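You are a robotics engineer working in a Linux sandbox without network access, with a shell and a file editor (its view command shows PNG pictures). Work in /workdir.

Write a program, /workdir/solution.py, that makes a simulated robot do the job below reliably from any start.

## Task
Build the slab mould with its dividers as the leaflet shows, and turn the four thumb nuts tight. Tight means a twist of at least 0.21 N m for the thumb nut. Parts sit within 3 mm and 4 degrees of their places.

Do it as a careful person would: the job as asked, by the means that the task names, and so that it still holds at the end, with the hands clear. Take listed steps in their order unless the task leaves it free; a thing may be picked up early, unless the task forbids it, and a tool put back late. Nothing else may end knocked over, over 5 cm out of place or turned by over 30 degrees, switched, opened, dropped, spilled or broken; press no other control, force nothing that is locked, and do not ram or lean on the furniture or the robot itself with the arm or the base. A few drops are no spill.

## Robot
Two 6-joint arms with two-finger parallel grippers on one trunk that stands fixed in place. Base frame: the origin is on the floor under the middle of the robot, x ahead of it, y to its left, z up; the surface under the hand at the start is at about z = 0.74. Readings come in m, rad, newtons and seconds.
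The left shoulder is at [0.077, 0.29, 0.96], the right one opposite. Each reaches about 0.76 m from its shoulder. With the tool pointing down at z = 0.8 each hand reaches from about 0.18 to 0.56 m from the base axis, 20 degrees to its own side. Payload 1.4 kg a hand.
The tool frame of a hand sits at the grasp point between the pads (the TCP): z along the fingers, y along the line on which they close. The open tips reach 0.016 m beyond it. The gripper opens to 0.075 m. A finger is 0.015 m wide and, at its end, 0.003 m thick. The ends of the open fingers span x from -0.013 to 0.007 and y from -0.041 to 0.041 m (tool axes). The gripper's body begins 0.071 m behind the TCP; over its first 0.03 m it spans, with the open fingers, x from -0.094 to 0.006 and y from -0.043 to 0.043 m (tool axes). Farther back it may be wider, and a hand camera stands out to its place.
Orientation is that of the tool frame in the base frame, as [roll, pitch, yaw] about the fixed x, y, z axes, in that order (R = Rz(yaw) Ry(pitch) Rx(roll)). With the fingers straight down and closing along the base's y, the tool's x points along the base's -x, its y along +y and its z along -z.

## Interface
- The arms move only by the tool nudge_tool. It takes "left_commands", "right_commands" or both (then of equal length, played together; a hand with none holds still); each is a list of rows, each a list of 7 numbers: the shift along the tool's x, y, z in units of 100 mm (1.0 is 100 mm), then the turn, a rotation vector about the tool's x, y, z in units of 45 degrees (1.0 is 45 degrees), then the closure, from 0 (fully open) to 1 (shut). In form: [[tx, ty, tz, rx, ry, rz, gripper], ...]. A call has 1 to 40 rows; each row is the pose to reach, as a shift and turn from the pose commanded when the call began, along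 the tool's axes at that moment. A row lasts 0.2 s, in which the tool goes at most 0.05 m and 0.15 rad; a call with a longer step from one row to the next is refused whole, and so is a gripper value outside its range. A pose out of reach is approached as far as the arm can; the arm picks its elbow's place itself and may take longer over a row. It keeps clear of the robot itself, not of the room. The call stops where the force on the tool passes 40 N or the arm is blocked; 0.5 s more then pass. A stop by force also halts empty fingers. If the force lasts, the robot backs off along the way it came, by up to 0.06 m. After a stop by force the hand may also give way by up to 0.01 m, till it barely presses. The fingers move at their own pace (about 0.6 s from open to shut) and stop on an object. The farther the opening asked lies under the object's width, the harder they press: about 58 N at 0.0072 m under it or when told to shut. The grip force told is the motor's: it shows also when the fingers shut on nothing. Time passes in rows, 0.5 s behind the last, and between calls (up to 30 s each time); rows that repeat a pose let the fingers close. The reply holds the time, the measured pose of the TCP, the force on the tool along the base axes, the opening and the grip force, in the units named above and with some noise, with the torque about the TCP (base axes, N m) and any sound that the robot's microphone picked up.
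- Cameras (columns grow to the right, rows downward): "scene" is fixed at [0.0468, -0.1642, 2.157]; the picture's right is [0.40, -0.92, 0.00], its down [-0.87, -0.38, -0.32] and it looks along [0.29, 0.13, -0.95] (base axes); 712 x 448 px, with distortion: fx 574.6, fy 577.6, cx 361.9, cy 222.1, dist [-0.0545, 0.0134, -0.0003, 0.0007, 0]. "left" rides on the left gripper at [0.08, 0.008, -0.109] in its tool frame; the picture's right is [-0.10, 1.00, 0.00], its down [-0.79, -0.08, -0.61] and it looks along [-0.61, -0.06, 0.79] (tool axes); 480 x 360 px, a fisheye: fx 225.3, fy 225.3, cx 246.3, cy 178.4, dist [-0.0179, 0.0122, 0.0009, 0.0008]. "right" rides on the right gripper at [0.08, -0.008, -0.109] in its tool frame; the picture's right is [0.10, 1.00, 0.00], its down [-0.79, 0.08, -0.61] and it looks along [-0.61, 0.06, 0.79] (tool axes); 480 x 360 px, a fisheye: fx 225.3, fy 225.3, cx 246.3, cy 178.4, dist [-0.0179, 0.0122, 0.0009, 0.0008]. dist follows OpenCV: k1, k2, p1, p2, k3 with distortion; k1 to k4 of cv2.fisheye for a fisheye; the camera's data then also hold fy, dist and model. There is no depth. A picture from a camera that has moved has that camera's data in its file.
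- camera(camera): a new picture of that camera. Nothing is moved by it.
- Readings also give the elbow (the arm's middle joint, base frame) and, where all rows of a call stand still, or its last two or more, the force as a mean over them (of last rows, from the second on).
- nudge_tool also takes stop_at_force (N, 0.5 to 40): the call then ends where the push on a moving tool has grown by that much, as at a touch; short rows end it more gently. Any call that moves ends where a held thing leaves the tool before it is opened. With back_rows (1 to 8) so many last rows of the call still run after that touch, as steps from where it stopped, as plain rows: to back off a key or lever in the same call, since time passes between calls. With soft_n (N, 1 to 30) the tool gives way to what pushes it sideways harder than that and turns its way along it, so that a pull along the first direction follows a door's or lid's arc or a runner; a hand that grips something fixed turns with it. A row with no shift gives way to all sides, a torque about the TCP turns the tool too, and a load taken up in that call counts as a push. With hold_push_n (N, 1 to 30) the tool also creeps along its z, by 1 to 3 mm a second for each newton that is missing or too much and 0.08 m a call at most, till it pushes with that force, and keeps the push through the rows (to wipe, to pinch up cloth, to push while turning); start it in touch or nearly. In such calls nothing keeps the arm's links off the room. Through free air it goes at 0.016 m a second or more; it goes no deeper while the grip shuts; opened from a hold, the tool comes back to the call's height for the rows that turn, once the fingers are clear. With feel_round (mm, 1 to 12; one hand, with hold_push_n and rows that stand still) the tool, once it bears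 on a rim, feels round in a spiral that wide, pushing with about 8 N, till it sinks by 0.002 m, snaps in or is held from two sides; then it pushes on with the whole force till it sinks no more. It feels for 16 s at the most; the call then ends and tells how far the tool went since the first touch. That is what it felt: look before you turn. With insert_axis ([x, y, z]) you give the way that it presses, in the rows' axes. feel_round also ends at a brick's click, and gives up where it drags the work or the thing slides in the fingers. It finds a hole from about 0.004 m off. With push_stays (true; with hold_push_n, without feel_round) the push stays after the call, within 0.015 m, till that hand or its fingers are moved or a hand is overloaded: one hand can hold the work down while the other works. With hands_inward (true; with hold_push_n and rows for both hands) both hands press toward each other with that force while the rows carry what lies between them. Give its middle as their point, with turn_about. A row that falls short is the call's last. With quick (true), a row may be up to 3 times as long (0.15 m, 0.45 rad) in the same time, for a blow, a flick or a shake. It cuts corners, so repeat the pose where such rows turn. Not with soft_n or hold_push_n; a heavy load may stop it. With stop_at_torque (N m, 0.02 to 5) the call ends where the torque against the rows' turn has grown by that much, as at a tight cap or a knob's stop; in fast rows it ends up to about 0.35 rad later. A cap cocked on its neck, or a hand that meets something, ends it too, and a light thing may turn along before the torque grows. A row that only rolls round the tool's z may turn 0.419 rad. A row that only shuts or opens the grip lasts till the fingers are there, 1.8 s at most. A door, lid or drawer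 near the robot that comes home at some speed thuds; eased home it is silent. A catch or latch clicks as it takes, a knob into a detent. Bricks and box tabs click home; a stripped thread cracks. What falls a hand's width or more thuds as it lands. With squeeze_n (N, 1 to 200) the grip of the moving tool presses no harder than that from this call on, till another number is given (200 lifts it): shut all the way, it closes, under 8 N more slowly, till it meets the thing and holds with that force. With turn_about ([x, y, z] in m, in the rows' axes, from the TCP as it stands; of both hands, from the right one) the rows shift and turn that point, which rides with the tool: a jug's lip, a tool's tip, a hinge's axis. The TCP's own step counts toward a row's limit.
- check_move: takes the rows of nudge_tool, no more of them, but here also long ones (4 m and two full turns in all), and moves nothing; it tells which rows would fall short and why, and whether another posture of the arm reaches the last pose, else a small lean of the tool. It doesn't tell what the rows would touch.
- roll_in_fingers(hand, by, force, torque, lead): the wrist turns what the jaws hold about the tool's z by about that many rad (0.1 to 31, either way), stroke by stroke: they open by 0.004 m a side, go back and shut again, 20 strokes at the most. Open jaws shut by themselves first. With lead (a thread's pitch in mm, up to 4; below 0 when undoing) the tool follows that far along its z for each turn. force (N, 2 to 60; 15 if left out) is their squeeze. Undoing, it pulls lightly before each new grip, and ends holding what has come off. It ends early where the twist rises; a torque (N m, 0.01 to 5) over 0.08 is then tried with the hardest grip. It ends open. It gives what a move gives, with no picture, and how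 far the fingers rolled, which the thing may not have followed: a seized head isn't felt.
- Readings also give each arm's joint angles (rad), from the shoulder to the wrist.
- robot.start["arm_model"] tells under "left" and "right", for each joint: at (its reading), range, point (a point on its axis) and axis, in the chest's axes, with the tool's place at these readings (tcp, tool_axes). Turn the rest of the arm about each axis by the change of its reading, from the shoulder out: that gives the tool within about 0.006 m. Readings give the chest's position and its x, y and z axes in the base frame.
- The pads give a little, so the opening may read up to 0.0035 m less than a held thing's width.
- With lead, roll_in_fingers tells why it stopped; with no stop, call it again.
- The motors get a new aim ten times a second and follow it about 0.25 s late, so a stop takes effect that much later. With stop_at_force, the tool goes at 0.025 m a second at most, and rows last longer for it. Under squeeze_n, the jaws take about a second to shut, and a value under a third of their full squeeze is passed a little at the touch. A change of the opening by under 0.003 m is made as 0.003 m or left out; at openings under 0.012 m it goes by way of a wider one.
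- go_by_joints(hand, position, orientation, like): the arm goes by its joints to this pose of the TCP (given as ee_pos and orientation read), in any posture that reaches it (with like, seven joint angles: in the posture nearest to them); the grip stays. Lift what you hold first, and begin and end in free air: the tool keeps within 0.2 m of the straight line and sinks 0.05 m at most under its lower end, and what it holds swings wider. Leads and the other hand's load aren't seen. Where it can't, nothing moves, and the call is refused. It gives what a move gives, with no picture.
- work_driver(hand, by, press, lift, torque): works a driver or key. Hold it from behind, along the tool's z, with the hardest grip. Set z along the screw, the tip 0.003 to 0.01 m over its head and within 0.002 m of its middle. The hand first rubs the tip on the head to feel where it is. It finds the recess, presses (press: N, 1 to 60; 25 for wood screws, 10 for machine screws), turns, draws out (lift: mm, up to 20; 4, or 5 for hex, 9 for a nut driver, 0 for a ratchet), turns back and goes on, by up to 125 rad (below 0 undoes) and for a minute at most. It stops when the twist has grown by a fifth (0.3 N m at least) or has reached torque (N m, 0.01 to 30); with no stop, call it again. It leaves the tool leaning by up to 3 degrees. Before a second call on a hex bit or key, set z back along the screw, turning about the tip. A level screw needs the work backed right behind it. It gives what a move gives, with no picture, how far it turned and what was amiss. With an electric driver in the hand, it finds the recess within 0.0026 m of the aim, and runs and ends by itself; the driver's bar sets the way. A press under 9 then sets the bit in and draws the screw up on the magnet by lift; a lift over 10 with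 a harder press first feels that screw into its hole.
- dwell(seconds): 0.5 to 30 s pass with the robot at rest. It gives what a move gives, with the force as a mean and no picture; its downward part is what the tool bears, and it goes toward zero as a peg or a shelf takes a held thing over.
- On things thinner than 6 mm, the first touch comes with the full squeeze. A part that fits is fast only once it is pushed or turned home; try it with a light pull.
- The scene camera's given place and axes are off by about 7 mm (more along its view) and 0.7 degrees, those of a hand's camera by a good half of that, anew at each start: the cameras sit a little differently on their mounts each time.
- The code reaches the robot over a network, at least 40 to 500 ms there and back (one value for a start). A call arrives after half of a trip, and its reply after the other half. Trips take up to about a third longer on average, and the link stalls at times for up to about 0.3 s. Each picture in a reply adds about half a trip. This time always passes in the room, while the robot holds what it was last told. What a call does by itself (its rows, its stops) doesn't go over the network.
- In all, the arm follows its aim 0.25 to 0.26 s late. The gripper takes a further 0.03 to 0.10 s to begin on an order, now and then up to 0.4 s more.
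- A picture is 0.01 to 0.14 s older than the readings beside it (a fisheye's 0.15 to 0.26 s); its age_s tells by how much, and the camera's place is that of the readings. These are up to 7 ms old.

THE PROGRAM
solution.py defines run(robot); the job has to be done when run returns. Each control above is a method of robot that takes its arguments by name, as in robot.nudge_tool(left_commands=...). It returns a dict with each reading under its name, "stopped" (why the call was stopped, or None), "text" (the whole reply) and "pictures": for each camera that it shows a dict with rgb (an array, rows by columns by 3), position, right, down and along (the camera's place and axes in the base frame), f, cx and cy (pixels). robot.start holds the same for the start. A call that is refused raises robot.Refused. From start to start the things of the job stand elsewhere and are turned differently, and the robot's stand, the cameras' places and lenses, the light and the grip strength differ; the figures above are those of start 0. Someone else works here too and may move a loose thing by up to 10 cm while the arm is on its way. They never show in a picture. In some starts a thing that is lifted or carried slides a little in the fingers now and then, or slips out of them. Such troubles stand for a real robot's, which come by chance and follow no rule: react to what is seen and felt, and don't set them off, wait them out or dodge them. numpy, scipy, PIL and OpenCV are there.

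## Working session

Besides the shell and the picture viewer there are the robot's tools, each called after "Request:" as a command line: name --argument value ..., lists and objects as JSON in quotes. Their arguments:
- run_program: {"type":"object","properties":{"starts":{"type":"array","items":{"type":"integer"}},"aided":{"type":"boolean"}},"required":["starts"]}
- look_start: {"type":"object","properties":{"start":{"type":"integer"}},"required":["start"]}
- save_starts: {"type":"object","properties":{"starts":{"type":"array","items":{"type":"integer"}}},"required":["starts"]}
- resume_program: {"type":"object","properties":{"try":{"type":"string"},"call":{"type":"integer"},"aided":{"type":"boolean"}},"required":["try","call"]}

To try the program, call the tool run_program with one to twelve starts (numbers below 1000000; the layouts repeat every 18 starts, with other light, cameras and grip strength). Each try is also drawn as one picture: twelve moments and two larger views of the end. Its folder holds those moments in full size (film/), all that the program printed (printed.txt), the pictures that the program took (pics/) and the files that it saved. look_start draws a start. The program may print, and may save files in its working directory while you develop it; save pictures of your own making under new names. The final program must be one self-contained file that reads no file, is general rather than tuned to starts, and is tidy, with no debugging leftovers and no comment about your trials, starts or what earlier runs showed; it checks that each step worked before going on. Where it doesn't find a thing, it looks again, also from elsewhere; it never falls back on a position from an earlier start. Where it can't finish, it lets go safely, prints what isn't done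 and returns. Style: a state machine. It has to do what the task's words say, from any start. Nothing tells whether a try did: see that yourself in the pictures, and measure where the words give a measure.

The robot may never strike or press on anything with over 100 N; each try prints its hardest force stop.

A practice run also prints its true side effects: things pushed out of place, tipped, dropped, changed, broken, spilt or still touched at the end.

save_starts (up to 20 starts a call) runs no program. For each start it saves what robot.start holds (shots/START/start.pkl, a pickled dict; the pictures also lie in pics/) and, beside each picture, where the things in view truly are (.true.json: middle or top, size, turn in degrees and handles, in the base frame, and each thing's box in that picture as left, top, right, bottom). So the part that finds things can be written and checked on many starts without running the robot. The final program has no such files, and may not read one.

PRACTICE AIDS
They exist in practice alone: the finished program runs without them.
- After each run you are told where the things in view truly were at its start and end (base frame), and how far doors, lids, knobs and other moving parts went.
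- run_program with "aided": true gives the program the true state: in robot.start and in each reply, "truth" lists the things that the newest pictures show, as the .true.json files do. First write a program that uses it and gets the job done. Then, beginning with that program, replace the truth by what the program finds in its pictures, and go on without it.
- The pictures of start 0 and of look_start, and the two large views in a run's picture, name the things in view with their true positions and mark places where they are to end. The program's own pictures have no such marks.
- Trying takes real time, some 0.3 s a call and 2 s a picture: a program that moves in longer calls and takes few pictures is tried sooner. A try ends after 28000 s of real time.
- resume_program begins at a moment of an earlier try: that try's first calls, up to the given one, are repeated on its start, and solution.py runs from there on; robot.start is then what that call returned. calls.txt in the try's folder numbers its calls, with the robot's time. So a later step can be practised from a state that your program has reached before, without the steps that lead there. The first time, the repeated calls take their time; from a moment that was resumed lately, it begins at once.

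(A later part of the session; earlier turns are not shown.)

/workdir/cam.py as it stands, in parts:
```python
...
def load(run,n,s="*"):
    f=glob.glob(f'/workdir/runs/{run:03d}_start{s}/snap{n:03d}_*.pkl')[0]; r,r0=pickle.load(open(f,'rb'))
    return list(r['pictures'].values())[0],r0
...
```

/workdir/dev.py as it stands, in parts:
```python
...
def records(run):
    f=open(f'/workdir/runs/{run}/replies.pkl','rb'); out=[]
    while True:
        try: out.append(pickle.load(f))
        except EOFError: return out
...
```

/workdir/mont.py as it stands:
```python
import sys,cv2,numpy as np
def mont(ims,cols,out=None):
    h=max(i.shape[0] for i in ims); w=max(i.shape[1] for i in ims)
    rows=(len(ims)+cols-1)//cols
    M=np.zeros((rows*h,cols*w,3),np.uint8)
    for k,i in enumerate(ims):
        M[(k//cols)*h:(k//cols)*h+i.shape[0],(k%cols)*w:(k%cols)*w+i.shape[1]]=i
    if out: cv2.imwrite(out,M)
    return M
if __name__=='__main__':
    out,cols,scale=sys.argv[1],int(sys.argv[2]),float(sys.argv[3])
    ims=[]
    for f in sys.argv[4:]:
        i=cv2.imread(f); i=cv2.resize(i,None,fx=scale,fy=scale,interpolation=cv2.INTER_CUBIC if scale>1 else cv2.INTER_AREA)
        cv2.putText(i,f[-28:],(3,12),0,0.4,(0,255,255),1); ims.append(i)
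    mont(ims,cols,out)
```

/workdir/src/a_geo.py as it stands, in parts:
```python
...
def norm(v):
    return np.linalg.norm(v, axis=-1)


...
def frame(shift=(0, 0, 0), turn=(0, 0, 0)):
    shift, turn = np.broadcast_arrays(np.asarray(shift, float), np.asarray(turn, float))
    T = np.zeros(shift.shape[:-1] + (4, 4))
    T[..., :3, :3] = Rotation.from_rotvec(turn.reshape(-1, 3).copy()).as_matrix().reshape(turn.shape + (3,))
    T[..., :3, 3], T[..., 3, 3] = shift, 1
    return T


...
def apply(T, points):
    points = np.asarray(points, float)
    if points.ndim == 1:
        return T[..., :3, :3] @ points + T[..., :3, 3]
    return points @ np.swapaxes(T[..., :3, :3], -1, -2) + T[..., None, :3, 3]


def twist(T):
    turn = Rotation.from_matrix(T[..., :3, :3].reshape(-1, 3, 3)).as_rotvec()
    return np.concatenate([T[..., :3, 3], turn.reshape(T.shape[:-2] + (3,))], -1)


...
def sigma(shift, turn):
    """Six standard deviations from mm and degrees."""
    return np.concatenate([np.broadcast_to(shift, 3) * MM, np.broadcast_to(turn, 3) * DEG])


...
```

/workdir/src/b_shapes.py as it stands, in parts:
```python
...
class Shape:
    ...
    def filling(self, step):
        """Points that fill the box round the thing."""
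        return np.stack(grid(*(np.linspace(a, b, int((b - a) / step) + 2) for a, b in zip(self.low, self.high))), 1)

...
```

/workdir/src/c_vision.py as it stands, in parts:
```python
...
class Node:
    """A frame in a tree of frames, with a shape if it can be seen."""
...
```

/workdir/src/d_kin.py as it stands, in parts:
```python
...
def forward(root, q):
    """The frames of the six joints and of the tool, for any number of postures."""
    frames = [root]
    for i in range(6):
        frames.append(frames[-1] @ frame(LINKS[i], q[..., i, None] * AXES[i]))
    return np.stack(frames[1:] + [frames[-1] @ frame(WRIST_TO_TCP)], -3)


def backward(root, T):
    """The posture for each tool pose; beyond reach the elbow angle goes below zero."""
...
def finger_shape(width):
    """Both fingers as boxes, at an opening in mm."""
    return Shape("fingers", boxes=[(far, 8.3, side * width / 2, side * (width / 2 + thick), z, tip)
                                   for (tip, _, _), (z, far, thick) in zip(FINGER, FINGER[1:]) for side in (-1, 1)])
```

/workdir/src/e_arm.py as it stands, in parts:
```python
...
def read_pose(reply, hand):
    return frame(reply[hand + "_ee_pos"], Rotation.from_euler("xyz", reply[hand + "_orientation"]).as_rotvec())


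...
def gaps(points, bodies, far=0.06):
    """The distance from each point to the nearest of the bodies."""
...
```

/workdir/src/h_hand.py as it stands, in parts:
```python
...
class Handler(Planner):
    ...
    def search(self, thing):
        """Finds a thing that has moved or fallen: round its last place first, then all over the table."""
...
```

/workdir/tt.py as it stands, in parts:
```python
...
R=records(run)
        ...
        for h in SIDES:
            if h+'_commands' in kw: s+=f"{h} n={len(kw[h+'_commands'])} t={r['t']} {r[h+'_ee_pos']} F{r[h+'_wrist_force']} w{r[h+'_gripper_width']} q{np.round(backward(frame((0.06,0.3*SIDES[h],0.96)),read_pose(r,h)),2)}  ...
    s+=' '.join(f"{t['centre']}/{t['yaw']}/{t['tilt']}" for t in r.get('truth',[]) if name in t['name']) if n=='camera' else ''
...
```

```bash
cd /workdir && export OMP_NUM_THREADS=1 OPENBLAS_NUM_THREADS=1; cat > t29.py <<'E'
from dev import *
run=sys.argv[1]; R=records(run)
for c in map(int,sys.argv[2:]):
    n,kw,r=R[c]; print(c,n,{k:(np.round(v,3).tolist() if 'commands' in k and len(v)<4 else len(v) if 'commands' in k else v) for k,v in kw.items()}); print('   ',r['text'].replace('\n',' | ') if n!='camera' else '')
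E
python t29.py 017_start16 148 150 | cut -c1-1500; python t29.py 017_start5 663 664 665 666 | cut -c1-1200; cat tt.py; python tt.py 017_start5 'thumb nut' 600 680
```

```text
148 nudge_tool {'right_commands': 30}
    t: 239.9 | left_ee_pos: [0.4671, -0.1523, 0.9875] | left_orientation: [2.089, 0.646, 0.307] | left_wrist_force: [0.6, 0.0, 0.1] | left_ft_torque: [0.01, 0.03, -0.01] | left_gripper_width: 0.0 | left_gripper_force: 38.4 | left_joint angles: [0.688, 0.651, 0.0, 1.349, 0.18, 0.763, -1.325] | left_elbow: [0.1989, 0.186, 1.17] | right_ee_pos: [0.2955, -0.1793, 0.8927] | right_orientation: [-3.133, 0.19, -1.639] | right_wrist_force: [-1.3, -1.3, -0.3] | right_ft_torque: [0.02, 0.01, -0.02] | right_gripper_width: 0.0073 | right_gripper_force: 56.2 | right_joint angles: [0.513, 0.016, 0.0, 2.143, 0.871, 1.415, -0.981] | right_elbow: [0.081, -0.2882, 1.224] | right hand out of reach, approached as far as the arm can: row 25 (row 25: the arm would meet the other arm; short by 0.009 m and 0.052 rad) | right joints allow a turn about the tool's z of: [0.0, -1.047] | chest position: [-0.0001, 0.0, 0.9599] | chest axes: [[1.0, 0.0, 0.0], [0.0, 1.0, 0.0], [0.0, 0.0, 1.0]]
150 nudge_tool {'right_commands': 12}
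    t: 243.2 | left_ee_pos: [0.4718, -0.1522, 0.9874] | left_orientation: [2.091, 0.639, 0.316] | left_wrist_force: [-0.9, 1.1, -0.4] | left_ft_torque: [0.01, -0.02, -0.01] | left_gripper_width: 0.0 | left_gripper_force: 38.4 | left_joint angles: [0.684, 0.661, 0.0, 1.333, 0.187, 0.77, -1.328] | left_elbow: [0.201, 0.1849, 1.1679] | right_ee_pos: [0.3012, -0.1651, 0.897] | right_orientation: [-3.119, 0.209, -1.54] | right_wrist_force: [-1.2, -0.4, -0.7] | right_ft_torque: [-0.02, -0.01, -0.01] | right_gripper_width: 0.0073 | right_gripper_force: 55.7 | right_joint angles: [0.543, 0.035, 0.0, 2.107, 0.876, 1.4, -1.047] | right_elbow: [0.085, -0.2851, 1.2238] | right hand out of reach, approached as far as the arm can: row 8 (row 8: the arm would meet the other arm; short by 0.017 m and 0.017 rad) | right joints allow a turn about the tool's z of: [0.0, -0.873] | chest position: [-0.0001, 0.0, 0.9599] | chest axes: [[1.0, 0.0, 0.0], [0.0, 1.0, 0.0], [0.0, 0.0, 1.0]]
663 nudge_tool {'left_commands': 15, 'quick': True, 'stop_at_torque': 0.12}
    t: 968.3 | left_ee_pos: [0.3673, -0.0313, 0.832] | left_orientation: [3.11, 0.023, 0.29] | left_wrist_force: [0.3, -0.4, 2.9] | left_ft_torque: [0.1, 0.0, 0.08] | left_gripper_width: 0.0269 | left_gripper_force: 14.1 | left_joint angles: [0.901, 0.712, 0.0, 1.452, 0.958, 1.538, -1.951] | left_elbow: [0.179, 0.1489, 1.16] | right_ee_pos: [0.329, -0.3323, 0.9858] | right_orientation: [-3.089, 0.033, 3.133] | right_wrist_force: [0.2, -0.6, 0.2] | right_ft_torque: [0.01, -0.02, -0.02] | right_gripper_width: 0.0403 | right_gripper_force: 0.1 | right_joint angles: [-0.079, 0.129, 0.0, 1.66, 1.316, 1.62, -0.068] | right_elbow: [0.1139, -0.3039, 1.2221] | left joints allow a turn about the tool's z of: [0.0, -4.189] | chest position: [-0.0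, -0.0, 0.96] | chest axes: [[1.0, 0.0, 0.0001], [0.0, 1.0, 0.0], [-0.0001, 0.0, 1.0]]
664 nudge_tool {'left_commands': [[0.0, 0.0, 0.0, 0.0, 0.0, 0.0, 0.44]], 'squeeze_n': 200}
    t: 969.3 | left_ee_pos: [0.3683, -0.0309, 0.8316] | left_orientation: [3.109, 0.027, 0.285] | left_wrist_force: [-0.5, -1.5, 0.0] | left_mean force: [0.11, -0.4, 1.02] | left_ft_torque: [0.04, -0.03, 0.0] | left_gripper_width: 0.0418 | left_gripper_force: 0.2 | left_joint angles: [0.897, 0.712, 0.0, 1.452, 0.958, 1.534, -1.958] | left_elbow: [0.18, 0.15, 1.1599] | right_ee_pos: [0.329, -0.3323, 0.9858] | right_orientation: [-3.089, 0.033, 3.133] | right_wrist_force: [0.0, 0.2, 0.8] | right_mean force: [-0.31, 0.13, -0.13] | right_ft_torque: [-0.01, 0.01, -0.02] | right_gripper_width: 0.0403 | right_gripper_force: 0.1 | right_joint angles: [-0.079, 0.129, 0.0, 1.66, 1.316, 1.62, -0.068] | right_elbow: [0.1139, -0.3039, 1.2221] | left joints allow a turn about the tool's z of: [0.0, -4.189] | chest position: [-0.0, -0.0, 0.96] | chest axes: [[1.0, 0.0, 0.0], [0.0, 1.0, 0.0], [0.0, 0.0, 1.0]]
665 nudge_tool {'left_commands': 15, 'quick': True}
    t: 972.9 | left_ee_pos: [0.3973, -0.0287, 0.833] | left_orientation: [-3.061, 0.014, -1.883] | left_wrist_force: [6.8, 4.6, 0.9] | left_ft_torque: [-0.05, -0.02, -0.18] | left_gripper_width: 0.0415 | left_gripper_force: 0.0 | left_joint angles: [0.702, 0.74, 0.0, 1.401, 0.932, 1.614, 1.957] | left_elbow: [0.2111, 0.1721, 1.1549] | right_ee_pos: [0.329, -0.3323, 0.9858] | right_orientation: [-3.089, 0.033, 3.133] | right_wrist_force: [-0.3, -1.2, 0.3] | right_ft_torque: [0.02, 0.0, 0.01] | right_gripper_width: 0.0403 | right_gripper_force: 0.1 | right_joint angles: [-0.079, 0.129, 0.0, 1.66, 1.316, 1.62, -0.068] | right_elbow: [0.1139, -0.3039, 1.2221]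 | left joints allow a turn about the tool's z of: [4.189, 0.0] | chest position: [0.0001, 0.0001, 0.96] | chest axes: [[1.0, 0.0, -0.0002], [0.0, 1.0, -0.0001], [0.0002, 0.0001, 1.0]]
666 nudge_tool {'left_commands': [[0.0, 0.0, 0.0, 0.0, 0.0, 0.0, 1.0]], 'squeeze_n': 14}
    t: 975.9 | left_ee_pos: [0.3844, -0.0236, 0.8315] | left_orientation: [-3.119, 0.017, -1.889] | left_wrist_force: [3.4, 3.4, 1.6] | left_mean force: [4.77, 4.2, 0.52] | left_ft_torque: [0.02, 0.0, -0.02] | left_gripper_width: 0.0 | left_gripper_force: 0.0 | left_joint angles: [0.705, 0.74, 0.0, 1.403, 0.983, 1.595, 1.957] | left_elbow: [0.2111, 0.1721, 1.1549] | right_ee_pos: [0.329, -0.3323, 0.9858] | right_orientation: [-3.089, 0.033, 3.133] | right_wrist_force: [-0.2, -0.6, -0.2] | right_mean force: [-0.11, 0.13, 0.01] | right_ft_torque: [0.01, 0.0, 0.0] | right_gripper_width: 0.0403 | right_gripper_force: 0.0 | right_joint angles: [-0.079, 0.129, 0.0, 1.66, 1.316, 1.62, -0.068] | right_elbow: [0.1139, -0.3039, 1.2221] | left joints allow a turn about the tool's z of: [4.189, 0.0] | chest position: [0.0001, 0.0001, 0.96] | chest axes: [[1.0, 0.0, -0.0001], [0.0, 1.0, -0.0001], [0.0001, 0.0001, 1.0]]
# usage: tt.py RUN name from to : truth of things by name, and arm readings
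import sys
from dev import *
run,name,a,b=sys.argv[1],sys.argv[2],int(sys.argv[3]),int(sys.argv[4])
R=records(run)
for i in range(a,min(b+1,len(R))):
    n,kw,r=R[i]
    s=f'{i} {n[:5]} '
    if n=='camera':
        c=kw['camera']; s+=c+' '
        if c!='scene': s+=str(np.round(r['pictures'][c]['position'],4))
    else:
        for h in SIDES:
            if h+'_commands' in kw: s+=f"{h} n={len(kw[h+'_commands'])} t={r['t']} {r[h+'_ee_pos']} F{r[h+'_wrist_force']} w{r[h+'_gripper_width']} q{np.round(backward(frame((0.06,0.3*SIDES[h],0.96)),read_pose(r,h)),2)} "
    s+=' '.join(f"{t['centre']}/{t['yaw']}/{t['tilt']}" for t in r.get('truth',[]) if name in t['name']) if n=='camera' else ''
    print(s)
600 nudge left n=4 t=868.5 [0.3643, 0.1853, 0.831] F[1.7, 1.6, -0.2] w0.0264 q[-0.34  0.5   1.56  1.08 -0.03 -0.04] 
601 nudge left n=4 t=869.9 [0.3643, 0.1856, 0.831] F[0.6, -0.9, 1.5] w0.0264 q[-0.34  0.5   1.56  1.08 -0.03 -0.02] 
602 nudge left n=3 t=871.1 [0.3645, 0.1861, 0.8308] F[-0.7, 0.1, -0.2] w0.0264 q[-0.34  0.5   1.56  1.07 -0.03 -0.03] 
603 nudge left n=1 t=872.1 [0.364, 0.1857, 0.8309] F[-1.0, 0.1, 0.2] w0.0423 q[-0.34  0.5   1.56  1.08 -0.03 -0.03] 
604 nudge left n=4 t=873.5 [0.3646, 0.1864, 0.8591] F[0.4, 0.4, -0.8] w0.0423 q[-0.34  0.46  1.51  1.18 -0.03 -0.03] 
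605 nudge right n=15 t=878.3 [0.4112, -0.184, 0.7956] F[1.0, 0.7, -0.8] w0.0496 q[ 0.31  0.54  1.65  0.77 -0.13  0.57] 
606 camer right [ 0.309  -0.1642  0.8839][0.366, 0.189, 0.821]/27.0/0 [0.398, -0.132, 0.748]/53.0/0 [0.405, -0.188, 0.748]/67.0/0
607 nudge right n=3 t=880.1 [0.4077, -0.1854, 0.7882] F[0.1, -0.1, 0.2] w0.0496 q[ 0.31  0.54  1.68  0.73 -0.13  0.57] 
608 camer right [ 0.305  -0.1656  0.8759][0.366, 0.189, 0.821]/27.0/0 [0.398, -0.132, 0.748]/53.0/0 [0.405, -0.188, 0.748]/67.0/0
609 nudge right n=4 t=882.4 [0.4057, -0.1852, 0.7592] F[-0.8, -0.1, 0.5] w0.0496 q[ 0.32  0.61  1.71  0.63 -0.13  0.57] 
610 nudge right n=1 t=883.3 [0.4068, -0.186, 0.7591] F[1.1, 1.1, 1.5] w0.0264 q[ 0.31  0.61  1.71  0.63 -0.13  0.57] 
611 nudge right n=6 t=885.1 [0.4048, -0.1867, 0.8276] F[0.1, -0.3, -1.1] w0.0264 q[ 0.31  0.45  1.64  0.87 -0.13  0.57] 
612 camer right [ 0.3025 -0.1665  0.9155][0.366, 0.189, 0.821]/27.0/0 [0.398, -0.132, 0.748]/53.0/0 [0.403, -0.19, 0.816]/65.0/0
613 nudge left n=10 t=888.4 [0.3199, 0.3271, 0.9867] F[-0.8, -0.9, 0.6] w0.0423 q[ 0.12  0.14  1.42  1.6  -0.02  0.01] 
614 nudge right n=12 t=891.4 [0.3788, -0.0276, 0.8677] F[0.8, 0.9, -0.5] w0.0264 q[ 0.72  0.58  1.27  1.07 -0.08  0.19] 
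615 camer right [ 0.2899 -0.084   0.9546][0.366, 0.189, 0.821]/27.0/0 [0.398, -0.132, 0.748]/53.0/0 [0.379, -0.037, 0.854]/111.0/1
616 nudge right n=2 t=892.9 [0.373, -0.0249, 0.8598] F[1.2, 0.8, 0.5] w0.0264 q[ 0.73  0.59  1.28  1.06 -0.06  0.18] 
617 nudge right n=1 t=893.7 [0.3717, -0.0245, 0.8593] F[0.6, 0.6, -0.3] w0.0264 q[ 0.73  0.59  1.28  1.06 -0.06  0.18] 
618 camer right [ 0.2862 -0.0828  0.9483][0.366, 0.189, 0.821]/27.0/0 [0.398, -0.132, 0.748]/53.0/0 [0.372, -0.034, 0.846]/112.0/0
619 nudge right n=1 t=895.0 [0.3705, -0.0241, 0.8518] F[1.3, 0.4, -0.1] w0.0264 q[ 0.73  0.59  1.32  1.01 -0.06  0.18] 
620 nudge right n=1 t=895.8 [0.3712, -0.0251, 0.8516] F[0.0, -0.1, 0.4] w0.0264 q[ 0.73  0.59  1.32  1.01 -0.06  0.18] 
621 nudge right n=7 t=897.7 [0.3717, -0.0257, 0.8434] F[-0.6, -0.2, -0.5] w0.0264 q[ 0.73  0.61  1.32  1.   -0.06  0.18] 
622 nudge right n=1 t=898.5 [0.3731, -0.0273, 0.8395] F[-2.7, -2.0, 0.3] w0.0264 q[ 0.72  0.63  1.31  1.01 -0.06  0.18] 
623 nudge right n=1 t=899.5 [0.3766, -0.0256, 0.8403] F[-1.8, -1.8, 0.0] w0.0403 q[ 0.72  0.63  1.3   1.01 -0.06  0.18] 
624 nudge right n=3 t=900.7 [0.3773, -0.0246, 0.8499] F[0.2, 0.8, -0.2] w0.0403 q[ 0.72  0.62  1.28  1.03 -0.06  0.18] 
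625 camer left [0.2408 0.329  1.0956][0.366, 0.189, 0.821]/27.0/0 [0.398, -0.132, 0.748]/53.0/0 [0.371, -0.035, 0.827]/111.0/0
626 camer right [ 0.291  -0.082   0.9388][0.366, 0.189, 0.821]/27.0/0 [0.398, -0.132, 0.748]/53.0/0 [0.371, -0.035, 0.827]/111.0/0
627 nudge right n=14 t=906.5 [0.329, -0.3323, 0.986] F[-0.1, 0.0, 0.9] w0.0403 q[-0.08  0.13  1.42  1.56 -0.05 -0.07] 
628 nudge left n=16 t=910.3 [0.3774, -0.0323, 0.8609] F[-0.4, -0.2, 0.5] w0.0423 q[-0.7   0.71  1.1   1.32 -0.05 -1.96] 
629 camer left [ 0.3477 -0.1008  0.9733][0.366, 0.189, 0.821]/27.0/0 [0.398, -0.132, 0.748]/53.0/0 [0.371, -0.035, 0.827]/111.0/0
630 nudge left n=3 t=912.2 [0.3728, -0.0386, 0.8507] F[-0.4, 0.9, 0.2] w0.0423 q[-0.72  0.73  1.11  1.3  -0.05 -1.96] 
631 camer left [ 0.3425 -0.1073  0.9627][0.366, 0.189, 0.821]/27.0/0 [0.398, -0.132, 0.748]/53.0/0 [0.371, -0.035, 0.827]/111.0/0
632 nudge left n=3 t=913.9 [0.3711, -0.0374, 0.8363] F[0.5, -0.5, 1.1] w0.0423 q[-0.72  0.75  1.15  1.25 -0.05 -1.96] 
633 nudge left n=1 t=914.7 [0.3719, -0.0362, 0.8345] F[0.1, -0.1, -0.4] w0.0423 q[-0.71  0.74  1.16  1.23 -0.06 -1.95] 
634 nudge left n=1 t=916.5 [0.3722, -0.0374, 0.8338] F[-1.0, 0.6, 0.2] w0.0269 q[-0.71  0.75  1.16  1.22 -0.06 -1.95] 
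635 nudge left n=15 t=919.9 [0.3668, -0.0304, 0.8314] F[-2.3, 2.4, 0.4] w0.0269 q[-0.89  0.88  0.9   1.36 -0.05  1.08] 
636 nudge left n=1 t=920.8 [0.3678, -0.0321, 0.8325] F[0.2, -0.3, 1.0] w0.0418 q[-0.89  0.89  0.9   1.36 -0.05  1.08] 
637 nudge left n=13 t=924.0 [0.3742, -0.0361, 0.8344] F[1.0, -1.1, -0.7] w0.0418 q[-0.71  0.75  1.15  1.23 -0.04 -1.95] 
638 nudge left n=8 t=926.2 [0.3677, -0.0396, 0.8345] F[2.0, -1.7, 0.3] w0.0418 q[-0.77  1.01  0.67  1.45 -0.05 -0.45] 
639 nudge left n=1 t=927.7 [0.3676, -0.0394, 0.8347] F[-0.9, 2.0, 0.3] w0.0265 q[-0.77  1.01  0.67  1.45 -0.05 -0.45] 
640 nudge left n=4 t=929.1 [0.3674, -0.0394, 0.8346] F[-2.3, 2.3, 0.8] w0.0264 q[-0.78  1.02  0.65  1.47 -0.05 -0.39] 
641 nudge left n=4 t=930.4 [0.3672, -0.0394, 0.8347] F[2.1, -1.2, 1.6] w0.0264 q[-0.79  1.02  0.65  1.46 -0.05 -0.33] 
642 nudge left n=4 t=931.8 [0.3669, -0.039, 0.8346] F[-0.7, 2.0, -0.1] w0.0264 q[-0.79  1.03  0.63  1.47 -0.05 -0.26] 
643 nudge left n=4 t=933.2 [0.3667, -0.0389, 0.8344] F[-0.1, 0.0, 0.3] w0.0264 q[-0.8   1.04  0.61  1.49 -0.05 -0.2 ] 
644 nudge left n=4 t=934.6 [0.3664, -0.0389, 0.8341] F[-1.1, 2.7, 0.8] w0.0264 q[-0.8   1.03  0.62  1.48 -0.05 -0.13] 
645 nudge left n=4 t=936.0 [0.366, -0.0388, 0.8341] F[-1.1, 2.1, -0.5] w0.0264 q[-0.81  1.04  0.61  1.48 -0.05 -0.07] 
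646 nudge left n=4 t=937.3 [0.3658, -0.0387, 0.8344] F[2.2, -1.3, 0.6] w0.0264 q[-0.82  1.03  0.62  1.48 -0.05 -0.01] 
647 nudge left n=4 t=938.7 [0.3655, -0.0385, 0.8341] F[-1.1, 1.7, -0.3] w0.0264 q[-0.82  1.03  0.62  1.48 -0.05  0.06] 
648 nudge left n=4 t=940.1 [0.3655, -0.0382, 0.8341] F[-1.4, 1.5, 0.3] w0.0264 q[-0.83  1.03  0.62  1.48 -0.05  0.12] 
649 nudge left n=4 t=941.5 [0.3652, -0.0382, 0.8342] F[0.7, -0.2, -0.1] w0.0264 q[-0.84  1.02  0.64  1.47 -0.05  0.19] 
650 nudge left n=4 t=942.9 [0.3653, -0.0378, 0.8342] F[1.3, -2.3, 2.4] w0.0264 q[-0.84  1.02  0.65  1.47 -0.05  0.25] 
651 nudge left n=4 t=944.2 [0.3651, -0.0376, 0.8337] F[2.5, -2.5, 2.2] w0.0264 q[-0.85  1.01  0.66  1.46 -0.05  0.31] 
652 nudge left n=4 t=945.6 [0.3652, -0.0371, 0.8335] F[1.5, -1.9, 2.1] w0.0264 q[-0.85  1.    0.68  1.45 -0.05  0.38] 
653 nudge left n=4 t=947.0 [0.3646, -0.0373, 0.8332] F[1.9, -1.2, 2.6] w0.0264 q[-0.86  0.99  0.7   1.44 -0.05  0.44] 
654 nudge left n=4 t=948.5 [0.3648, -0.0367, 0.8334] F[-0.1, 0.0, -0.1] w0.0264 q[-0.86  0.98  0.72  1.43 -0.05  0.5 ] 
655 nudge left n=1 t=949.3 [0.3653, -0.0367, 0.8335] F[-0.8, 1.1, -0.2] w0.0264 q[-0.86  0.98  0.71  1.44 -0.05  0.5 ] 
656 nudge left n=1 t=950.2 [0.3652, -0.0364, 0.832] F[1.3, -1.8, 0.5] w0.0423 q[-0.86  0.98  0.72  1.42 -0.05  0.5 ] 
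657 nudge left n=10 t=952.8 [0.3734, -0.0337, 0.8344] F[1.3, -1.3, -0.1] w0.0423 q[-0.71  0.74  1.16  1.23 -0.05 -1.95] 
658 nudge left n=1 t=954.8 [0.3732, -0.035, 0.8358] F[-1.4, 1.2, -0.7] w0.0267 q[-0.71  0.74  1.16  1.23 -0.05 -1.95] 
659 nudge left n=15 t=958.4 [0.3667, -0.0315, 0.8318] F[0.3, -1.0, 4.1] w0.0267 q[-0.9   0.71  1.21  1.2  -0.03  1.95] 
660 nudge left n=1 t=959.4 [0.3666, -0.0307, 0.8314] F[-1.3, 0.8, -0.5] w0.0417 q[-0.9   0.71  1.21  1.2  -0.03  1.95] 
661 nudge left n=15 t=963.0 [0.3727, -0.0359, 0.8344] F[1.1, -0.7, 0.3] w0.0417 q[-0.71  0.74  1.16  1.22 -0.05 -1.95] 
662 nudge left n=1 t=964.7 [0.3726, -0.036, 0.8356] F[0.4, -0.7, 1.2] w0.027 q[-0.71  0.74  1.16  1.22 -0.05 -1.95] 
663 nudge left n=15 t=968.3 [0.3673, -0.0313, 0.832] F[0.3, -0.4, 2.9] w0.0269 q[-0.9   0.71  1.21  1.2  -0.03  1.95] 
664 nudge left n=1 t=969.3 [0.3683, -0.0309, 0.8316] F[-0.5, -1.5, 0.0] w0.0418 q[-0.9   0.71  1.21  1.2  -0.04  1.96] 
665 nudge left n=15 t=972.9 [0.3973, -0.0287, 0.833] F[6.8, 4.6, 0.9] w0.0415 q[-0.7   0.74  1.16  1.17  0.04 -1.96] 
666 nudge left n=1 t=975.9 [0.3844, -0.0236, 0.8315] F[3.4, 3.4, 1.6] w0.0 q[-0.7   0.74  1.16  1.22  0.02 -1.96] 
667 nudge left n=3 t=977.1 [0.3864, -0.0217, 0.8306] F[-0.2, 0.2, -0.7] w0.0002 q[-0.7   0.74  1.17  1.22  0.03 -1.96] right n=3 t=977.1 [0.3319, -0.3312, 0.9832] F[1.1, -0.2, -0.6] w0.0403 q[-0.07  0.13  1.42  1.54 -0.05 -0.06] 
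668 nudge left n=5 t=978.6 [0.3852, -0.0227, 0.8895] F[0.7, 0.3, 0.2] w0.0002 q[-0.7   0.68  1.03  1.41  0.03 -1.96] 
669 nudge right n=19 t=983.4 [0.481, -0.1094, 0.8639] F[-1.5, -0.3, 0.0] w0.0 q[0.07 1.06 0.94 1.43 0.99 1.31] 
670 camer right [ 0.4904 -0.1596  0.9893][0.366, 0.189, 0.821]/26.0/0 [0.398, -0.132, 0.748]/53.0/0 [0.37, -0.035, 0.825]/102.0/0
671 nudge left n=8 t=986.9 [0.2946, -0.0232, 0.8877] F[0.5, -1.4, 0.0] w0.0002 q[-0.84  0.5   1.32  1.31  0.02 -1.63] 
672 camer left [ 0.23   -0.0755  0.9938][0.366, 0.189, 0.821]/26.0/0 [0.398, -0.132, 0.748]/53.0/0 [0.37, -0.035, 0.825]/102.0/0
673 nudge left n=14 t=990.9 [0.3229, 0.3267, 0.9859] F[1.1, -0.1, -0.1] w0.0002 q[ 0.11  0.14  1.41  1.59 -0.02  0.02] 
674 nudge right n=5 t=992.9 [0.4689, -0.1302, 0.8267] F[-2.5, 0.9, -0.2] w0.0 q[0.03 1.17 0.87 1.51 0.93 1.12] 
675 camer right [ 0.478  -0.1772  0.9533][0.366, 0.189, 0.821]/26.0/0 [0.398, -0.132, 0.748]/53.0/0 [0.37, -0.035, 0.825]/102.0/0
676 nudge right n=18 t=997.8 [0.3286, -0.3305, 0.9854] F[1.2, -0.6, -0.7] w0.0 q[-0.08  0.12  1.43  1.55 -0.04 -0.06] 
677 camer scene [0.366, 0.189, 0.821]/26.0/0 [0.398, -0.132, 0.748]/53.0/0 [0.37, -0.035, 0.825]/102.0/0
678 nudge left n=11 t=1002.1 [0.36, 0.0974, 0.9864] F[1.1, 0.4, -1.3] w0.075 q[-0.58  0.19  1.34  1.29  0.09 -0.47] 
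679 camer left [0.251  0.1221 1.0624][0.366, 0.189, 0.821]/26.0/0 [0.398, -0.132, 0.748]/53.0/0 [0.37, -0.035, 0.825]/102.0/0
680 nudge left n=10 t=1004.9 [0.4828, 0.2712, 0.9667] F[0.2, 0.8, -1.6] w0.042 q[-0.06  0.27  1.38  0.98  0.01 -0.14] 
```

```bash
cd /workdir && export OMP_NUM_THREADS=1 OPENBLAS_NUM_THREADS=1; cat > t30.py <<'E'
from dev import *
def seg(p,q,a,b):
    t=np.linspace(0,1,30)[:,None]; A=p+(q-p)*t; B=a+(b-a)*t
    return norm(A[:,None]-B).min()
def skel(r,h):
    root=frame((0.06,0.3*SIDES[h],0.96)); q=backward(root,read_pose(r,h)); F=forward(root,q)
    return [F[1,:3,3],F[2,:3,3],F[3,:3,3],F[4,:3,3],apply(F[6],[-0.044,0,-0.08]),F[6,:3,3]],F
names=['upper','fore','link','wrist','fingers']
def rep(r):
    (L,FL),(Rr,FR)=skel(r,'left'),skel(r,'right')
    d=sorted((round(seg(L[i],L[i+1],Rr[j],Rr[j+1])*1e3),names[i],names[j]) for i in range(5) for j in range(5))
    lim=lambda F:[Node(F[l],shape=s) for l,s in [(6,finger_shape(10))]+LIMBS]
    g=sorted((round(gaps(apply(a.T,a.shape.filling(0.015)),[b],0.2).min()*1e3),a.shape.name,b.shape.name) for a in lim(FL) for b in lim(FR))
    return d[:3],g[:3]
R=records('017_start16')
for c in range(148,174,2): print(c,*rep(R[c][2]))
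print()
for run in ('017_start2','017_start14','016_start0'):
    R=records(run); out=[]
    for c,(n,kw,r) in enumerate(R):
        if n=='nudge_tool' and c%2==0 and norm(np.array(r['left_ee_pos'])-r['right_ee_pos'])<0.25: out.append((rep(r),c))
    out.sort(key=lambda o:o[0][0][0][0])
    for o in out[:3]: print(run,o)
    out.sort(key=lambda o:o[0][1][0][0])
    for o in out[:2]: print(run,o)
E
python t30.py; grep -l "meet" runs/*/log.txt; for r in runs/01[4-7]*; do python - <<E
from dev import *
R=records('$(basename $r)')
import re
print('$(basename $r)',[(c,re.search(r'row \d+: ([^;)]*)',r['text']).group(1)) for c,(n,kw,r) in enumerate(R) if n=='nudge_tool' and 'out of reach' in r['text'] and re.search(r'row \d+: ([^;)]*)',r['text'])][:4])
E
done
```

```text
148 [(157, 'fingers', 'wrist'), (158, 'wrist', 'wrist'), (161, 'fingers', 'fingers')] [(26, 'fingers', 'wrist link'), (37, 'gripper', 'wrist link'), (40, 'gripper', 'gripper')]
150 [(154, 'fingers', 'wrist'), (154, 'wrist', 'wrist'), (159, 'fingers', 'fingers')] [(27, 'fingers', 'wrist link'), (33, 'gripper', 'wrist link'), (37, 'gripper', 'gripper')]
152 [(155, 'fingers', 'wrist'), (155, 'wrist', 'wrist'), (159, 'fingers', 'link')] [(28, 'fingers', 'wrist link'), (33, 'gripper', 'wrist link'), (40, 'gripper', 'gripper')]
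154 [(154, 'fingers', 'wrist'), (154, 'wrist', 'wrist'), (158, 'fingers', 'link')] [(27, 'fingers', 'wrist link'), (32, 'gripper', 'wrist link'), (42, 'gripper', 'gripper')]
156 [(156, 'fingers', 'wrist'), (156, 'wrist', 'wrist'), (158, 'fingers', 'link')] [(25, 'fingers', 'wrist link'), (33, 'gripper', 'wrist link'), (44, 'gripper', 'wrist')]
158 [(156, 'fingers', 'wrist'), (156, 'wrist', 'wrist'), (158, 'fingers', 'link')] [(26, 'fingers', 'wrist link'), (32, 'gripper', 'wrist link'), (44, 'gripper', 'wrist')]
160 [(156, 'fingers', 'wrist'), (156, 'wrist', 'wrist'), (158, 'fingers', 'link')] [(24, 'fingers', 'wrist link'), (32, 'gripper', 'wrist link'), (45, 'gripper', 'wrist')]
162 [(158, 'fingers', 'wrist'), (158, 'wrist', 'wrist'), (159, 'fingers', 'link')] [(25, 'fingers', 'wrist link'), (33, 'gripper', 'wrist link'), (47, 'gripper', 'wrist')]
164 [(160, 'fingers', 'wrist'), (160, 'wrist', 'wrist'), (162, 'fingers', 'link')] [(28, 'fingers', 'wrist link'), (35, 'gripper', 'wrist link'), (50, 'gripper', 'wrist')]
166 [(159, 'fingers', 'wrist'), (159, 'wrist', 'wrist'), (161, 'fingers', 'link')] [(29, 'fingers', 'wrist link'), (34, 'gripper', 'wrist link'), (49, 'gripper', 'wrist')]
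168 [(158, 'fingers', 'wrist'), (158, 'wrist', 'wrist'), (160, 'fingers', 'link')] [(28, 'fingers', 'wrist link'), (33, 'gripper', 'wrist link'), (49, 'gripper', 'wrist')]
170 [(161, 'fingers', 'wrist'), (161, 'wrist', 'wrist'), (162, 'fingers', 'link')] [(30, 'fingers', 'wrist link'), (35, 'gripper', 'wrist link'), (53, 'gripper', 'wrist')]
172 [(160, 'fingers', 'link'), (160, 'fingers', 'wrist'), (160, 'wrist', 'link')] [(29, 'fingers', 'wrist link'), (33, 'gripper', 'wrist link'), (51, 'gripper', 'wrist')]

017_start2 (([(104, 'fingers', 'fingers'), (152, 'wrist', 'fingers'), (159, 'fingers', 'wrist')], [(55, 'gripper', 'gripper'), (62, 'fingers', 'fingers'), (62, 'gripper', 'fingers')]), 302)
017_start2 (([(111, 'fingers', 'fingers'), (150, 'wrist', 'fingers'), (196, 'fingers', 'wrist')], [(62, 'fingers', 'fingers'), (73, 'gripper', 'fingers'), (86, 'wrist link', 'camera')]), 386)
017_start2 (([(113, 'fingers', 'fingers'), (163, 'wrist', 'fingers'), (198, 'fingers', 'wrist')], [(66, 'fingers', 'fingers'), (91, 'gripper', 'fingers'), (102, 'wrist link', 'camera')]), 372)
017_start2 (([(128, 'fingers', 'fingers'), (131, 'wrist', 'fingers'), (198, 'fingers', 'wrist')], [(39, 'fingers', 'fingers'), (66, 'gripper', 'fingers'), (95, 'wrist link', 'fingers')]), 460)
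017_start2 (([(139, 'fingers', 'fingers'), (139, 'fingers', 'wrist'), (183, 'fingers', 'link')], [(40, 'fingers', 'gripper'), (59, 'fingers', 'fingers'), (71, 'fingers', 'wrist')]), 166)
017_start14 (([(87, 'fingers', 'fingers'), (140, 'wrist', 'fingers'), (154, 'fingers', 'wrist')], [(41, 'fingers', 'fingers'), (54, 'wrist link', 'camera'), (57, 'gripper', 'gripper')]), 400)
017_start14 (([(107, 'fingers', 'fingers'), (107, 'fingers', 'wrist'), (165, 'fingers', 'link')], [(32, 'fingers', 'gripper'), (40, 'fingers', 'fingers'), (59, 'fingers', 'wrist')]), 450)
017_start14 (([(109, 'fingers', 'fingers'), (137, 'wrist', 'fingers'), (158, 'fingers', 'wrist')], [(48, 'wrist link', 'gripper'), (52, 'gripper', 'gripper'), (60, 'fingers', 'fingers')]), 314)
017_start14 (([(107, 'fingers', 'fingers'), (107, 'fingers', 'wrist'), (165, 'fingers', 'link')], [(32, 'fingers', 'gripper'), (40, 'fingers', 'fingers'), (59, 'fingers', 'wrist')]), 450)
017_start14 (([(110, 'fingers', 'fingers'), (110, 'fingers', 'wrist'), (163, 'fingers', 'link')], [(34, 'fingers', 'gripper'), (42, 'fingers', 'fingers'), (61, 'fingers', 'wrist')]), 464)
016_start0 (([(113, 'fingers', 'fingers'), (127, 'wrist', 'fingers'), (163, 'link', 'fingers')], [(39, 'gripper', 'fingers'), (54, 'fingers', 'fingers'), (55, 'camera', 'fingers')]), 124)
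016_start0 (([(113, 'fingers', 'fingers'), (137, 'wrist', 'fingers'), (191, 'link', 'fingers')], [(65, 'fingers', 'fingers'), (66, 'gripper', 'fingers'), (67, 'wrist link', 'camera')]), 336)
016_start0 (([(114, 'fingers', 'fingers'), (142, 'wrist', 'fingers'), (197, 'link', 'fingers')], [(63, 'wrist link', 'camera'), (66, 'fingers', 'fingers'), (71, 'gripper', 'fingers')]), 332)
016_start0 (([(148, 'fingers', 'wrist'), (149, 'fingers', 'fingers'), (166, 'fingers', 'link')], [(22, 'fingers', 'wrist link'), (51, 'fingers', 'gripper'), (56, 'gripper', 'wrist link')]), 232)
016_start0 (([(150, 'fingers', 'fingers'), (150, 'fingers', 'wrist'), (167, 'fingers', 'link')], [(24, 'fingers', 'wrist link'), (52, 'fingers', 'gripper'), (58, 'gripper', 'wrist link')]), 230)
014_start0 []
014_start12 [(436, 'the arm would meet the other arm')]
014_start15 []
014_start5 []
015_start1 [(250, 'the arm would meet the other arm'), (257, 'the arm would meet the other arm'), (264, 'the arm would meet the other arm')]
015_start10 []
015_start12 []
015_start15 []
015_start2 []
015_start3 [(146, 'the arm would meet the other arm'), (149, 'the arm would meet the other arm')]
015_start4 []
015_start5 []
015_start6 [(393, 'the arm would meet the other arm')]
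015_start7 []
015_start8 []
015_start9 []
016_start0 []
016_start15 []
016_start2 []
016_start5 []
017_start14 []
017_start16 [(148, 'the arm would meet the other arm'), (150, 'the arm would meet the other arm'), (152, 'the arm would meet the other arm'), (154, 'the arm would meet the other arm')]
017_start2 []
017_start5 []
```

```bash
cd /workdir && export OMP_NUM_THREADS=1 OPENBLAS_NUM_THREADS=1; cat >> t30.py <<'E'
E
python - <<'E'
s=open('/workdir/t30.py').read().split("R=records('017_start16')")[0]
exec(s)
for run,cs in (('014_start12',[436]),('015_start1',[250,257,264]),('015_start3',[146,149]),('015_start6',[393]),('017_start16',[148])):
    R=records(run)
    for c in cs:
        r=R[c][2]; import re
        print(run,c,[k for k in R[c][1] if 'comm' in k],*rep(r),re.search(r'short by[^)]*',r['text']).group(0))
        (L,FL),(Rr,FR)=skel(r,'left'),skel(r,'right')
        print('     right tool in left tool',(twist(inv(FL[6])@FR[6])/sigma(1,1)).round(), ' left in right',(twist(inv(FR[6])@FL[6])/sigma(1,1)).round()[:3])
E
```

```text
014_start12 436 ['right_commands'] [(74, 'fingers', 'link'), (76, 'fingers', 'fore'), (86, 'fingers', 'wrist')] [(-35, 'fingers', 'wrist link'), (-34, 'fingers', 'forearm'), (-6, 'gripper', 'forearm')] short by 0.014 m and 0.0 rad
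     right tool in left tool [  13.  127.  216.  -33.  -33. -165.]  left in right [ -66.   41. -239.]
015_start1 250 ['left_commands'] [(146, 'fingers', 'link'), (146, 'fingers', 'wrist'), (150, 'wrist', 'link')] [(1, 'wrist link', 'wrist link'), (20, 'gripper', 'wrist link'), (30, 'fingers', 'wrist link')] short by 0.015 m and 0.0 rad
     right tool in left tool [  -7. -170.  137.    6.    1.  -14.]  left in right [ -29.  152. -155.]
015_start1 257 ['left_commands'] [(149, 'fingers', 'link'), (149, 'fingers', 'wrist'), (150, 'wrist', 'link')] [(6, 'wrist link', 'wrist link'), (19, 'gripper', 'wrist link'), (31, 'fingers', 'wrist link')] short by 0.019 m and 0.0 rad
     right tool in left tool [ -27. -175.  121.    7.    0.  -14.]  left in right [ -15.  160. -142.]
015_start1 264 ['left_commands'] [(145, 'fingers', 'link'), (145, 'fingers', 'wrist'), (148, 'wrist', 'link')] [(3, 'wrist link', 'wrist link'), (19, 'gripper', 'wrist link'), (28, 'fingers', 'wrist link')] short by 0.005 m and 0.0 rad
     right tool in left tool [  -7. -171.  132.    7.    2.  -13.]  left in right [ -25.  152. -152.]
015_start3 146 ['right_commands'] [(152, 'fingers', 'link'), (152, 'fingers', 'wrist'), (156, 'wrist', 'link')] [(3, 'fingers', 'wrist link'), (35, 'fingers', 'wrist'), (45, 'fingers', 'gripper')] short by 0.011 m and 0.017 rad
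     right tool in left tool [-102. -172.   95.   75.  -53.   94.]  left in right [ -80. -156. -135.]
015_start3 149 ['right_commands'] [(152, 'fingers', 'wrist'), (153, 'fingers', 'link'), (155, 'wrist', 'link')] [(3, 'fingers', 'wrist link'), (38, 'fingers', 'wrist'), (41, 'fingers', 'gripper')] short by 0.011 m and 0.017 rad
     right tool in left tool [-103. -168.   89.   76.  -52.   93.]  left in right [ -73. -158. -129.]
015_start6 393 ['right_commands'] [(131, 'fingers', 'fingers'), (131, 'wrist', 'fingers'), (134, 'wrist', 'wrist')] [(13, 'wrist link', 'gripper'), (21, 'wrist link', 'wrist link'), (25, 'wrist', 'gripper')] short by 0.034 m and 0.105 rad
     right tool in left tool [ -79. -121.  -16.  -23.  -18.  -59.]  left in right [-48. 121.  65.]
017_start16 148 ['right_commands'] [(157, 'fingers', 'wrist'), (158, 'wrist', 'wrist'), (161, 'fingers', 'fingers')] [(26, 'fingers', 'wrist link'), (37, 'gripper', 'wrist link'), (40, 'gripper', 'gripper')] short by 0.009 m and 0.052 rad
     right tool in left tool [ -80. -169.   66.   86.  -40.  109.]  left in right [ -56. -170.  -84.]
```

```bash
cd /workdir && export OMP_NUM_THREADS=1 OPENBLAS_NUM_THREADS=1; grep -l "hand-over" runs/*/log.txt; cat > t31.py <<'E'
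from dev import *
# collect hand-pair geometry for refused and allowed calls
out=[]
for run in sorted(os.listdir('runs')):
    if not os.path.exists(f'runs/{run}/replies.pkl') or run<'014': continue
    try: R=records(run)
    except Exception as e: print(run,e); continue
    for c,(n,kw,r) in enumerate(R):
        if n=='nudge_tool' and norm(np.array(r['left_ee_pos'])-r['right_ee_pos'])<0.35:
            out.append((run,c,'meet the other' in r['text'],[backward(frame((0.06,0.3*SIDES[h],0.96)),read_pose(r,h)) for h in SIDES]))
pickle.dump(out,open('pairs.pkl','wb')); print(len(out))
E
python t31.py; cat > t32.py <<'E'
from dev import *
D=pickle.load(open('pairs.pkl','rb')); bad=np.array([d[2] for d in D]); Q=np.array([d[3] for d in D])
F=[forward(frame((0.06,0.3*s,0.96)),Q[:,i]) for i,s in enumerate((1,-1))]
t=np.linspace(0,1,9)[:,None]
def pts(F,end,x=-0.044):
    c=[F[:,3,:3,3],F[:,4,:3,3],apply(F[:,6],[x,0,-end])]
    return np.concatenate([a[:,None]+(b-a)[:,None]*t for a,b in zip(c,c[1:])],1)
for x in (-0.044,-0.03,-0.015,0):
  for end in (0.1,0.08,0.06,0.04,0.02):
    d=norm(pts(F[0],end,x)[:,:,None]-pts(F[1],end,x)[:,None]).min((1,2))*1e3
    print(x,end,'refused',np.sort(d[bad]).round().astype(int)[[0,1,2,3,4,5,6,-3,-2,-1]],'allowed',np.sort(d[~bad]).round().astype(int)[:16:2],(d[~bad]<d[bad].max()).sum())
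d=norm(pts(F[0],0.06)[:,:,None]-pts(F[1],0.06)[:,None]).min((1,2))*1e3
print([(D[i][0],D[i][1],round(d[i])) for i in np.argsort(d) if not bad[i]][:60:2])
E
python t32.py
```

```text
runs/016_start15/log.txt
4930
-0.044 0.1 refused [119 142 152 154 154 162 162 168 169 169] allowed [126 131 136 137 138 138 138 142] 139
-0.044 0.08 refused [102 134 148 150 150 154 154 158 160 160] allowed [109 124 127 128 129 129 129 133] 143
-0.044 0.06 refused [ 87 126 143 144 144 146 147 154 157 157] allowed [ 92 111 117 118 120 120 121 125] 265
-0.044 0.04 refused [ 73 118 133 133 142 142 143 152 156 157] allowed [ 77  95 106 111 111 112 112 116] 567
-0.044 0.02 refused [ 63 111 125 125 139 141 142 152 156 157] allowed [ 65  81  97 102 103 103 104 106] 1171
-0.03 0.1 refused [122 153 154 156 157 175 175 179 179 182] allowed [128 138 145 149 149 150 150 151] 268
-0.03 0.08 refused [105 145 150 152 153 166 166 171 172 172] allowed [110 132 135 139 140 141 142 142] 271
-0.03 0.06 refused [ 90 137 146 148 149 155 155 165 168 169] allowed [ 94 122 126 127 128 129 129 130] 471
-0.03 0.04 refused [ 76 130 143 144 146 146 148 163 166 167] allowed [ 80 108 114 115 115 116 117 118] 929
-0.03 0.02 refused [ 67 122 138 139 143 144 148 162 165 165] allowed [ 68  93  98 103 104 105 105 106] 1540
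-0.015 0.1 refused [126 158 160 162 165 187 188 191 191 195] allowed [131 139 145 149 151 155 156 157] 484
-0.015 0.08 refused [110 154 155 157 157 178 178 184 184 185] allowed [114 135 138 145 146 148 149 150] 524
-0.015 0.06 refused [ 95 149 150 150 154 168 168 178 180 180] allowed [ 99 124 132 134 135 136 136 137] 871
-0.015 0.04 refused [ 83 142 146 147 152 159 160 174 177 177] allowed [ 85 111 117 118 120 121 121 121] 1289
-0.015 0.02 refused [ 74 135 145 146 151 152 153 171 174 174] allowed [ 74  90  98 104 105 106 106 107] 1826
0 0.1 refused [131 164 165 168 169 193 194 202 202 206] allowed [136 140 142 149 149 151 152 153] 922
0 0.08 refused [116 158 160 163 167 190 190 195 195 199] allowed [120 136 138 143 144 145 145 146] 1166
0 0.06 refused [102 154 155 159 162 181 182 189 189 191] allowed [105 122 128 132 135 136 137 138] 1316
0 0.04 refused [ 91 151 152 155 157 173 174 184 184 185] allowed [ 92 105 108 120 125 126 126 127] 1574
0 0.02 refused [ 82 148 149 150 155 167 168 181 182 182] allowed [ 82  84  92 103 103 106 106 109] 2076
[('014_start12', 435, 92), ('016_start15', 192, 111), ('015_start4', 678, 117), ('015_start6', 401, 118), ('015_start6', 399, 120), ('015_start6', 397, 120), ('015_start6', 395, 121), ('015_start1', 255, 125), ('017_start5', 230, 127), ('017_start5', 234, 127), ('017_start5', 219, 128), ('017_start5', 226, 129), ('017_start5', 235, 130), ('017_start5', 229, 130), ('017_start5', 233, 130), ('017_start5', 220, 131), ('017_start5', 236, 134), ('017_start5', 237, 137), ('015_start4', 131, 137), ('015_start9', 351, 138), ('017_start2', 441, 139), ('015_start7', 351, 140), ('015_start9', 345, 140), ('015_start7', 352, 141), ('016_start5', 113, 141), ('015_start9', 352, 141), ('014_start0', 238, 142), ('015_start7', 343, 142), ('017_start5',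 291, 142), ('015_start7', 347, 142)]
```

```bash
cd /workdir && export OMP_NUM_THREADS=1 OPENBLAS_NUM_THREADS=1; cat > t33.py <<'E'
from dev import *
D=pickle.load(open('pairs.pkl','rb')); bad=np.array([d[2] for d in D]); Q=np.array([d[3] for d in D])
F=[forward(frame((0.06,0.3*s,0.96)),Q[:,i]) for i,s in enumerate((1,-1))]
d0=norm(F[0][:,4,:3,3]-F[1][:,4,:3,3]); keep=(d0<0.27)|bad
bad=bad[keep]; F=[f[keep] for f in F]; D=[d for d,k in zip(D,keep) if k]; print(len(bad),bad.sum())
t=np.linspace(0,1,5)[:,None]
def model(f,p):
    x,y,z,r,r2,r3=p
    P=[apply(f[:,6],[x,s*y,z]) for s in (-1,-0.5,0,0.5,1)]; R=[r]*5
    for k in (0,0.5,1): P.append(f[:,3,:3,3]*(1-k)+f[:,4,:3,3]*k); R.append(r2)
    for k in (0.5,0.65,0.8): P.append(f[:,2,:3,3]*(1-k)+f[:,3,:3,3]*k); R.append(r2)
    P.append(apply(f[:,6],[-0.01,0,-0.02])); R.append(r3)
    P.append(apply(f[:,6],[-0.044,0,-0.13])); R.append(r2)
    return np.stack(P,1),np.array(R)
def gap(p):
    (A,R),(B,_)=model(F[0],p),model(F[1],p)
    return (norm(A[:,:,None]-B[:,None])-R[:,None]-R).min((1,2))
rng=np.random.default_rng(0); res=[]
for i in range(2500):
    p=rng.uniform((-0.09,0,-0.16,0.01,0.02,0),(0.02,0.13,-0.04,0.07,0.06,0.04))
    g=gap(p); res.append(((g[~bad]<g[bad].max()).sum(),p,g[bad].max(),g[bad].min(),g[~bad].min()))
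res.sort(key=lambda r:r[0])
for r in res[:12]: print(r[0],(r[1]*1e3).round(),np.round(np.array(r[2:])*1e3))
E
python t33.py
```

```text
1679 20
66 [-76.  18. -81.  23.  51.   3.] [58. 12. 18.]
98 [-81.  42. -43.  14.  57.  11.] [ 36. -23. -17.]
104 [-78.   4. -97.  25.  46.  12.] [75. 19. 19.]
111 [-63.   5. -60.  33.  55.  28.] [ 52. -16. -11.]
113 [-81.  22. -75.  11.  44.  14.] [73. 19. 19.]
137 [-68.   1. -40.  26.  59.  20.] [ 52. -31. -26.]
138 [-77.  10. -96.  20.  52.   1.] [72. 23. 24.]
139 [-81.  31. -81.  20.  58.  10.] [51.  7.  7.]
141 [ -68.    5. -101.   31.   48.   13.] [76. 15. 15.]
141 [-74.  27. -80.  32.  58.   4.] [43. -4.  1.]
145 [-70.  33. -59.  23.  53.  30.] [ 42. -10.  -6.]
154 [ -76.   10. -128.   55.   55.    3.] [ 37.   4. -15.]
```

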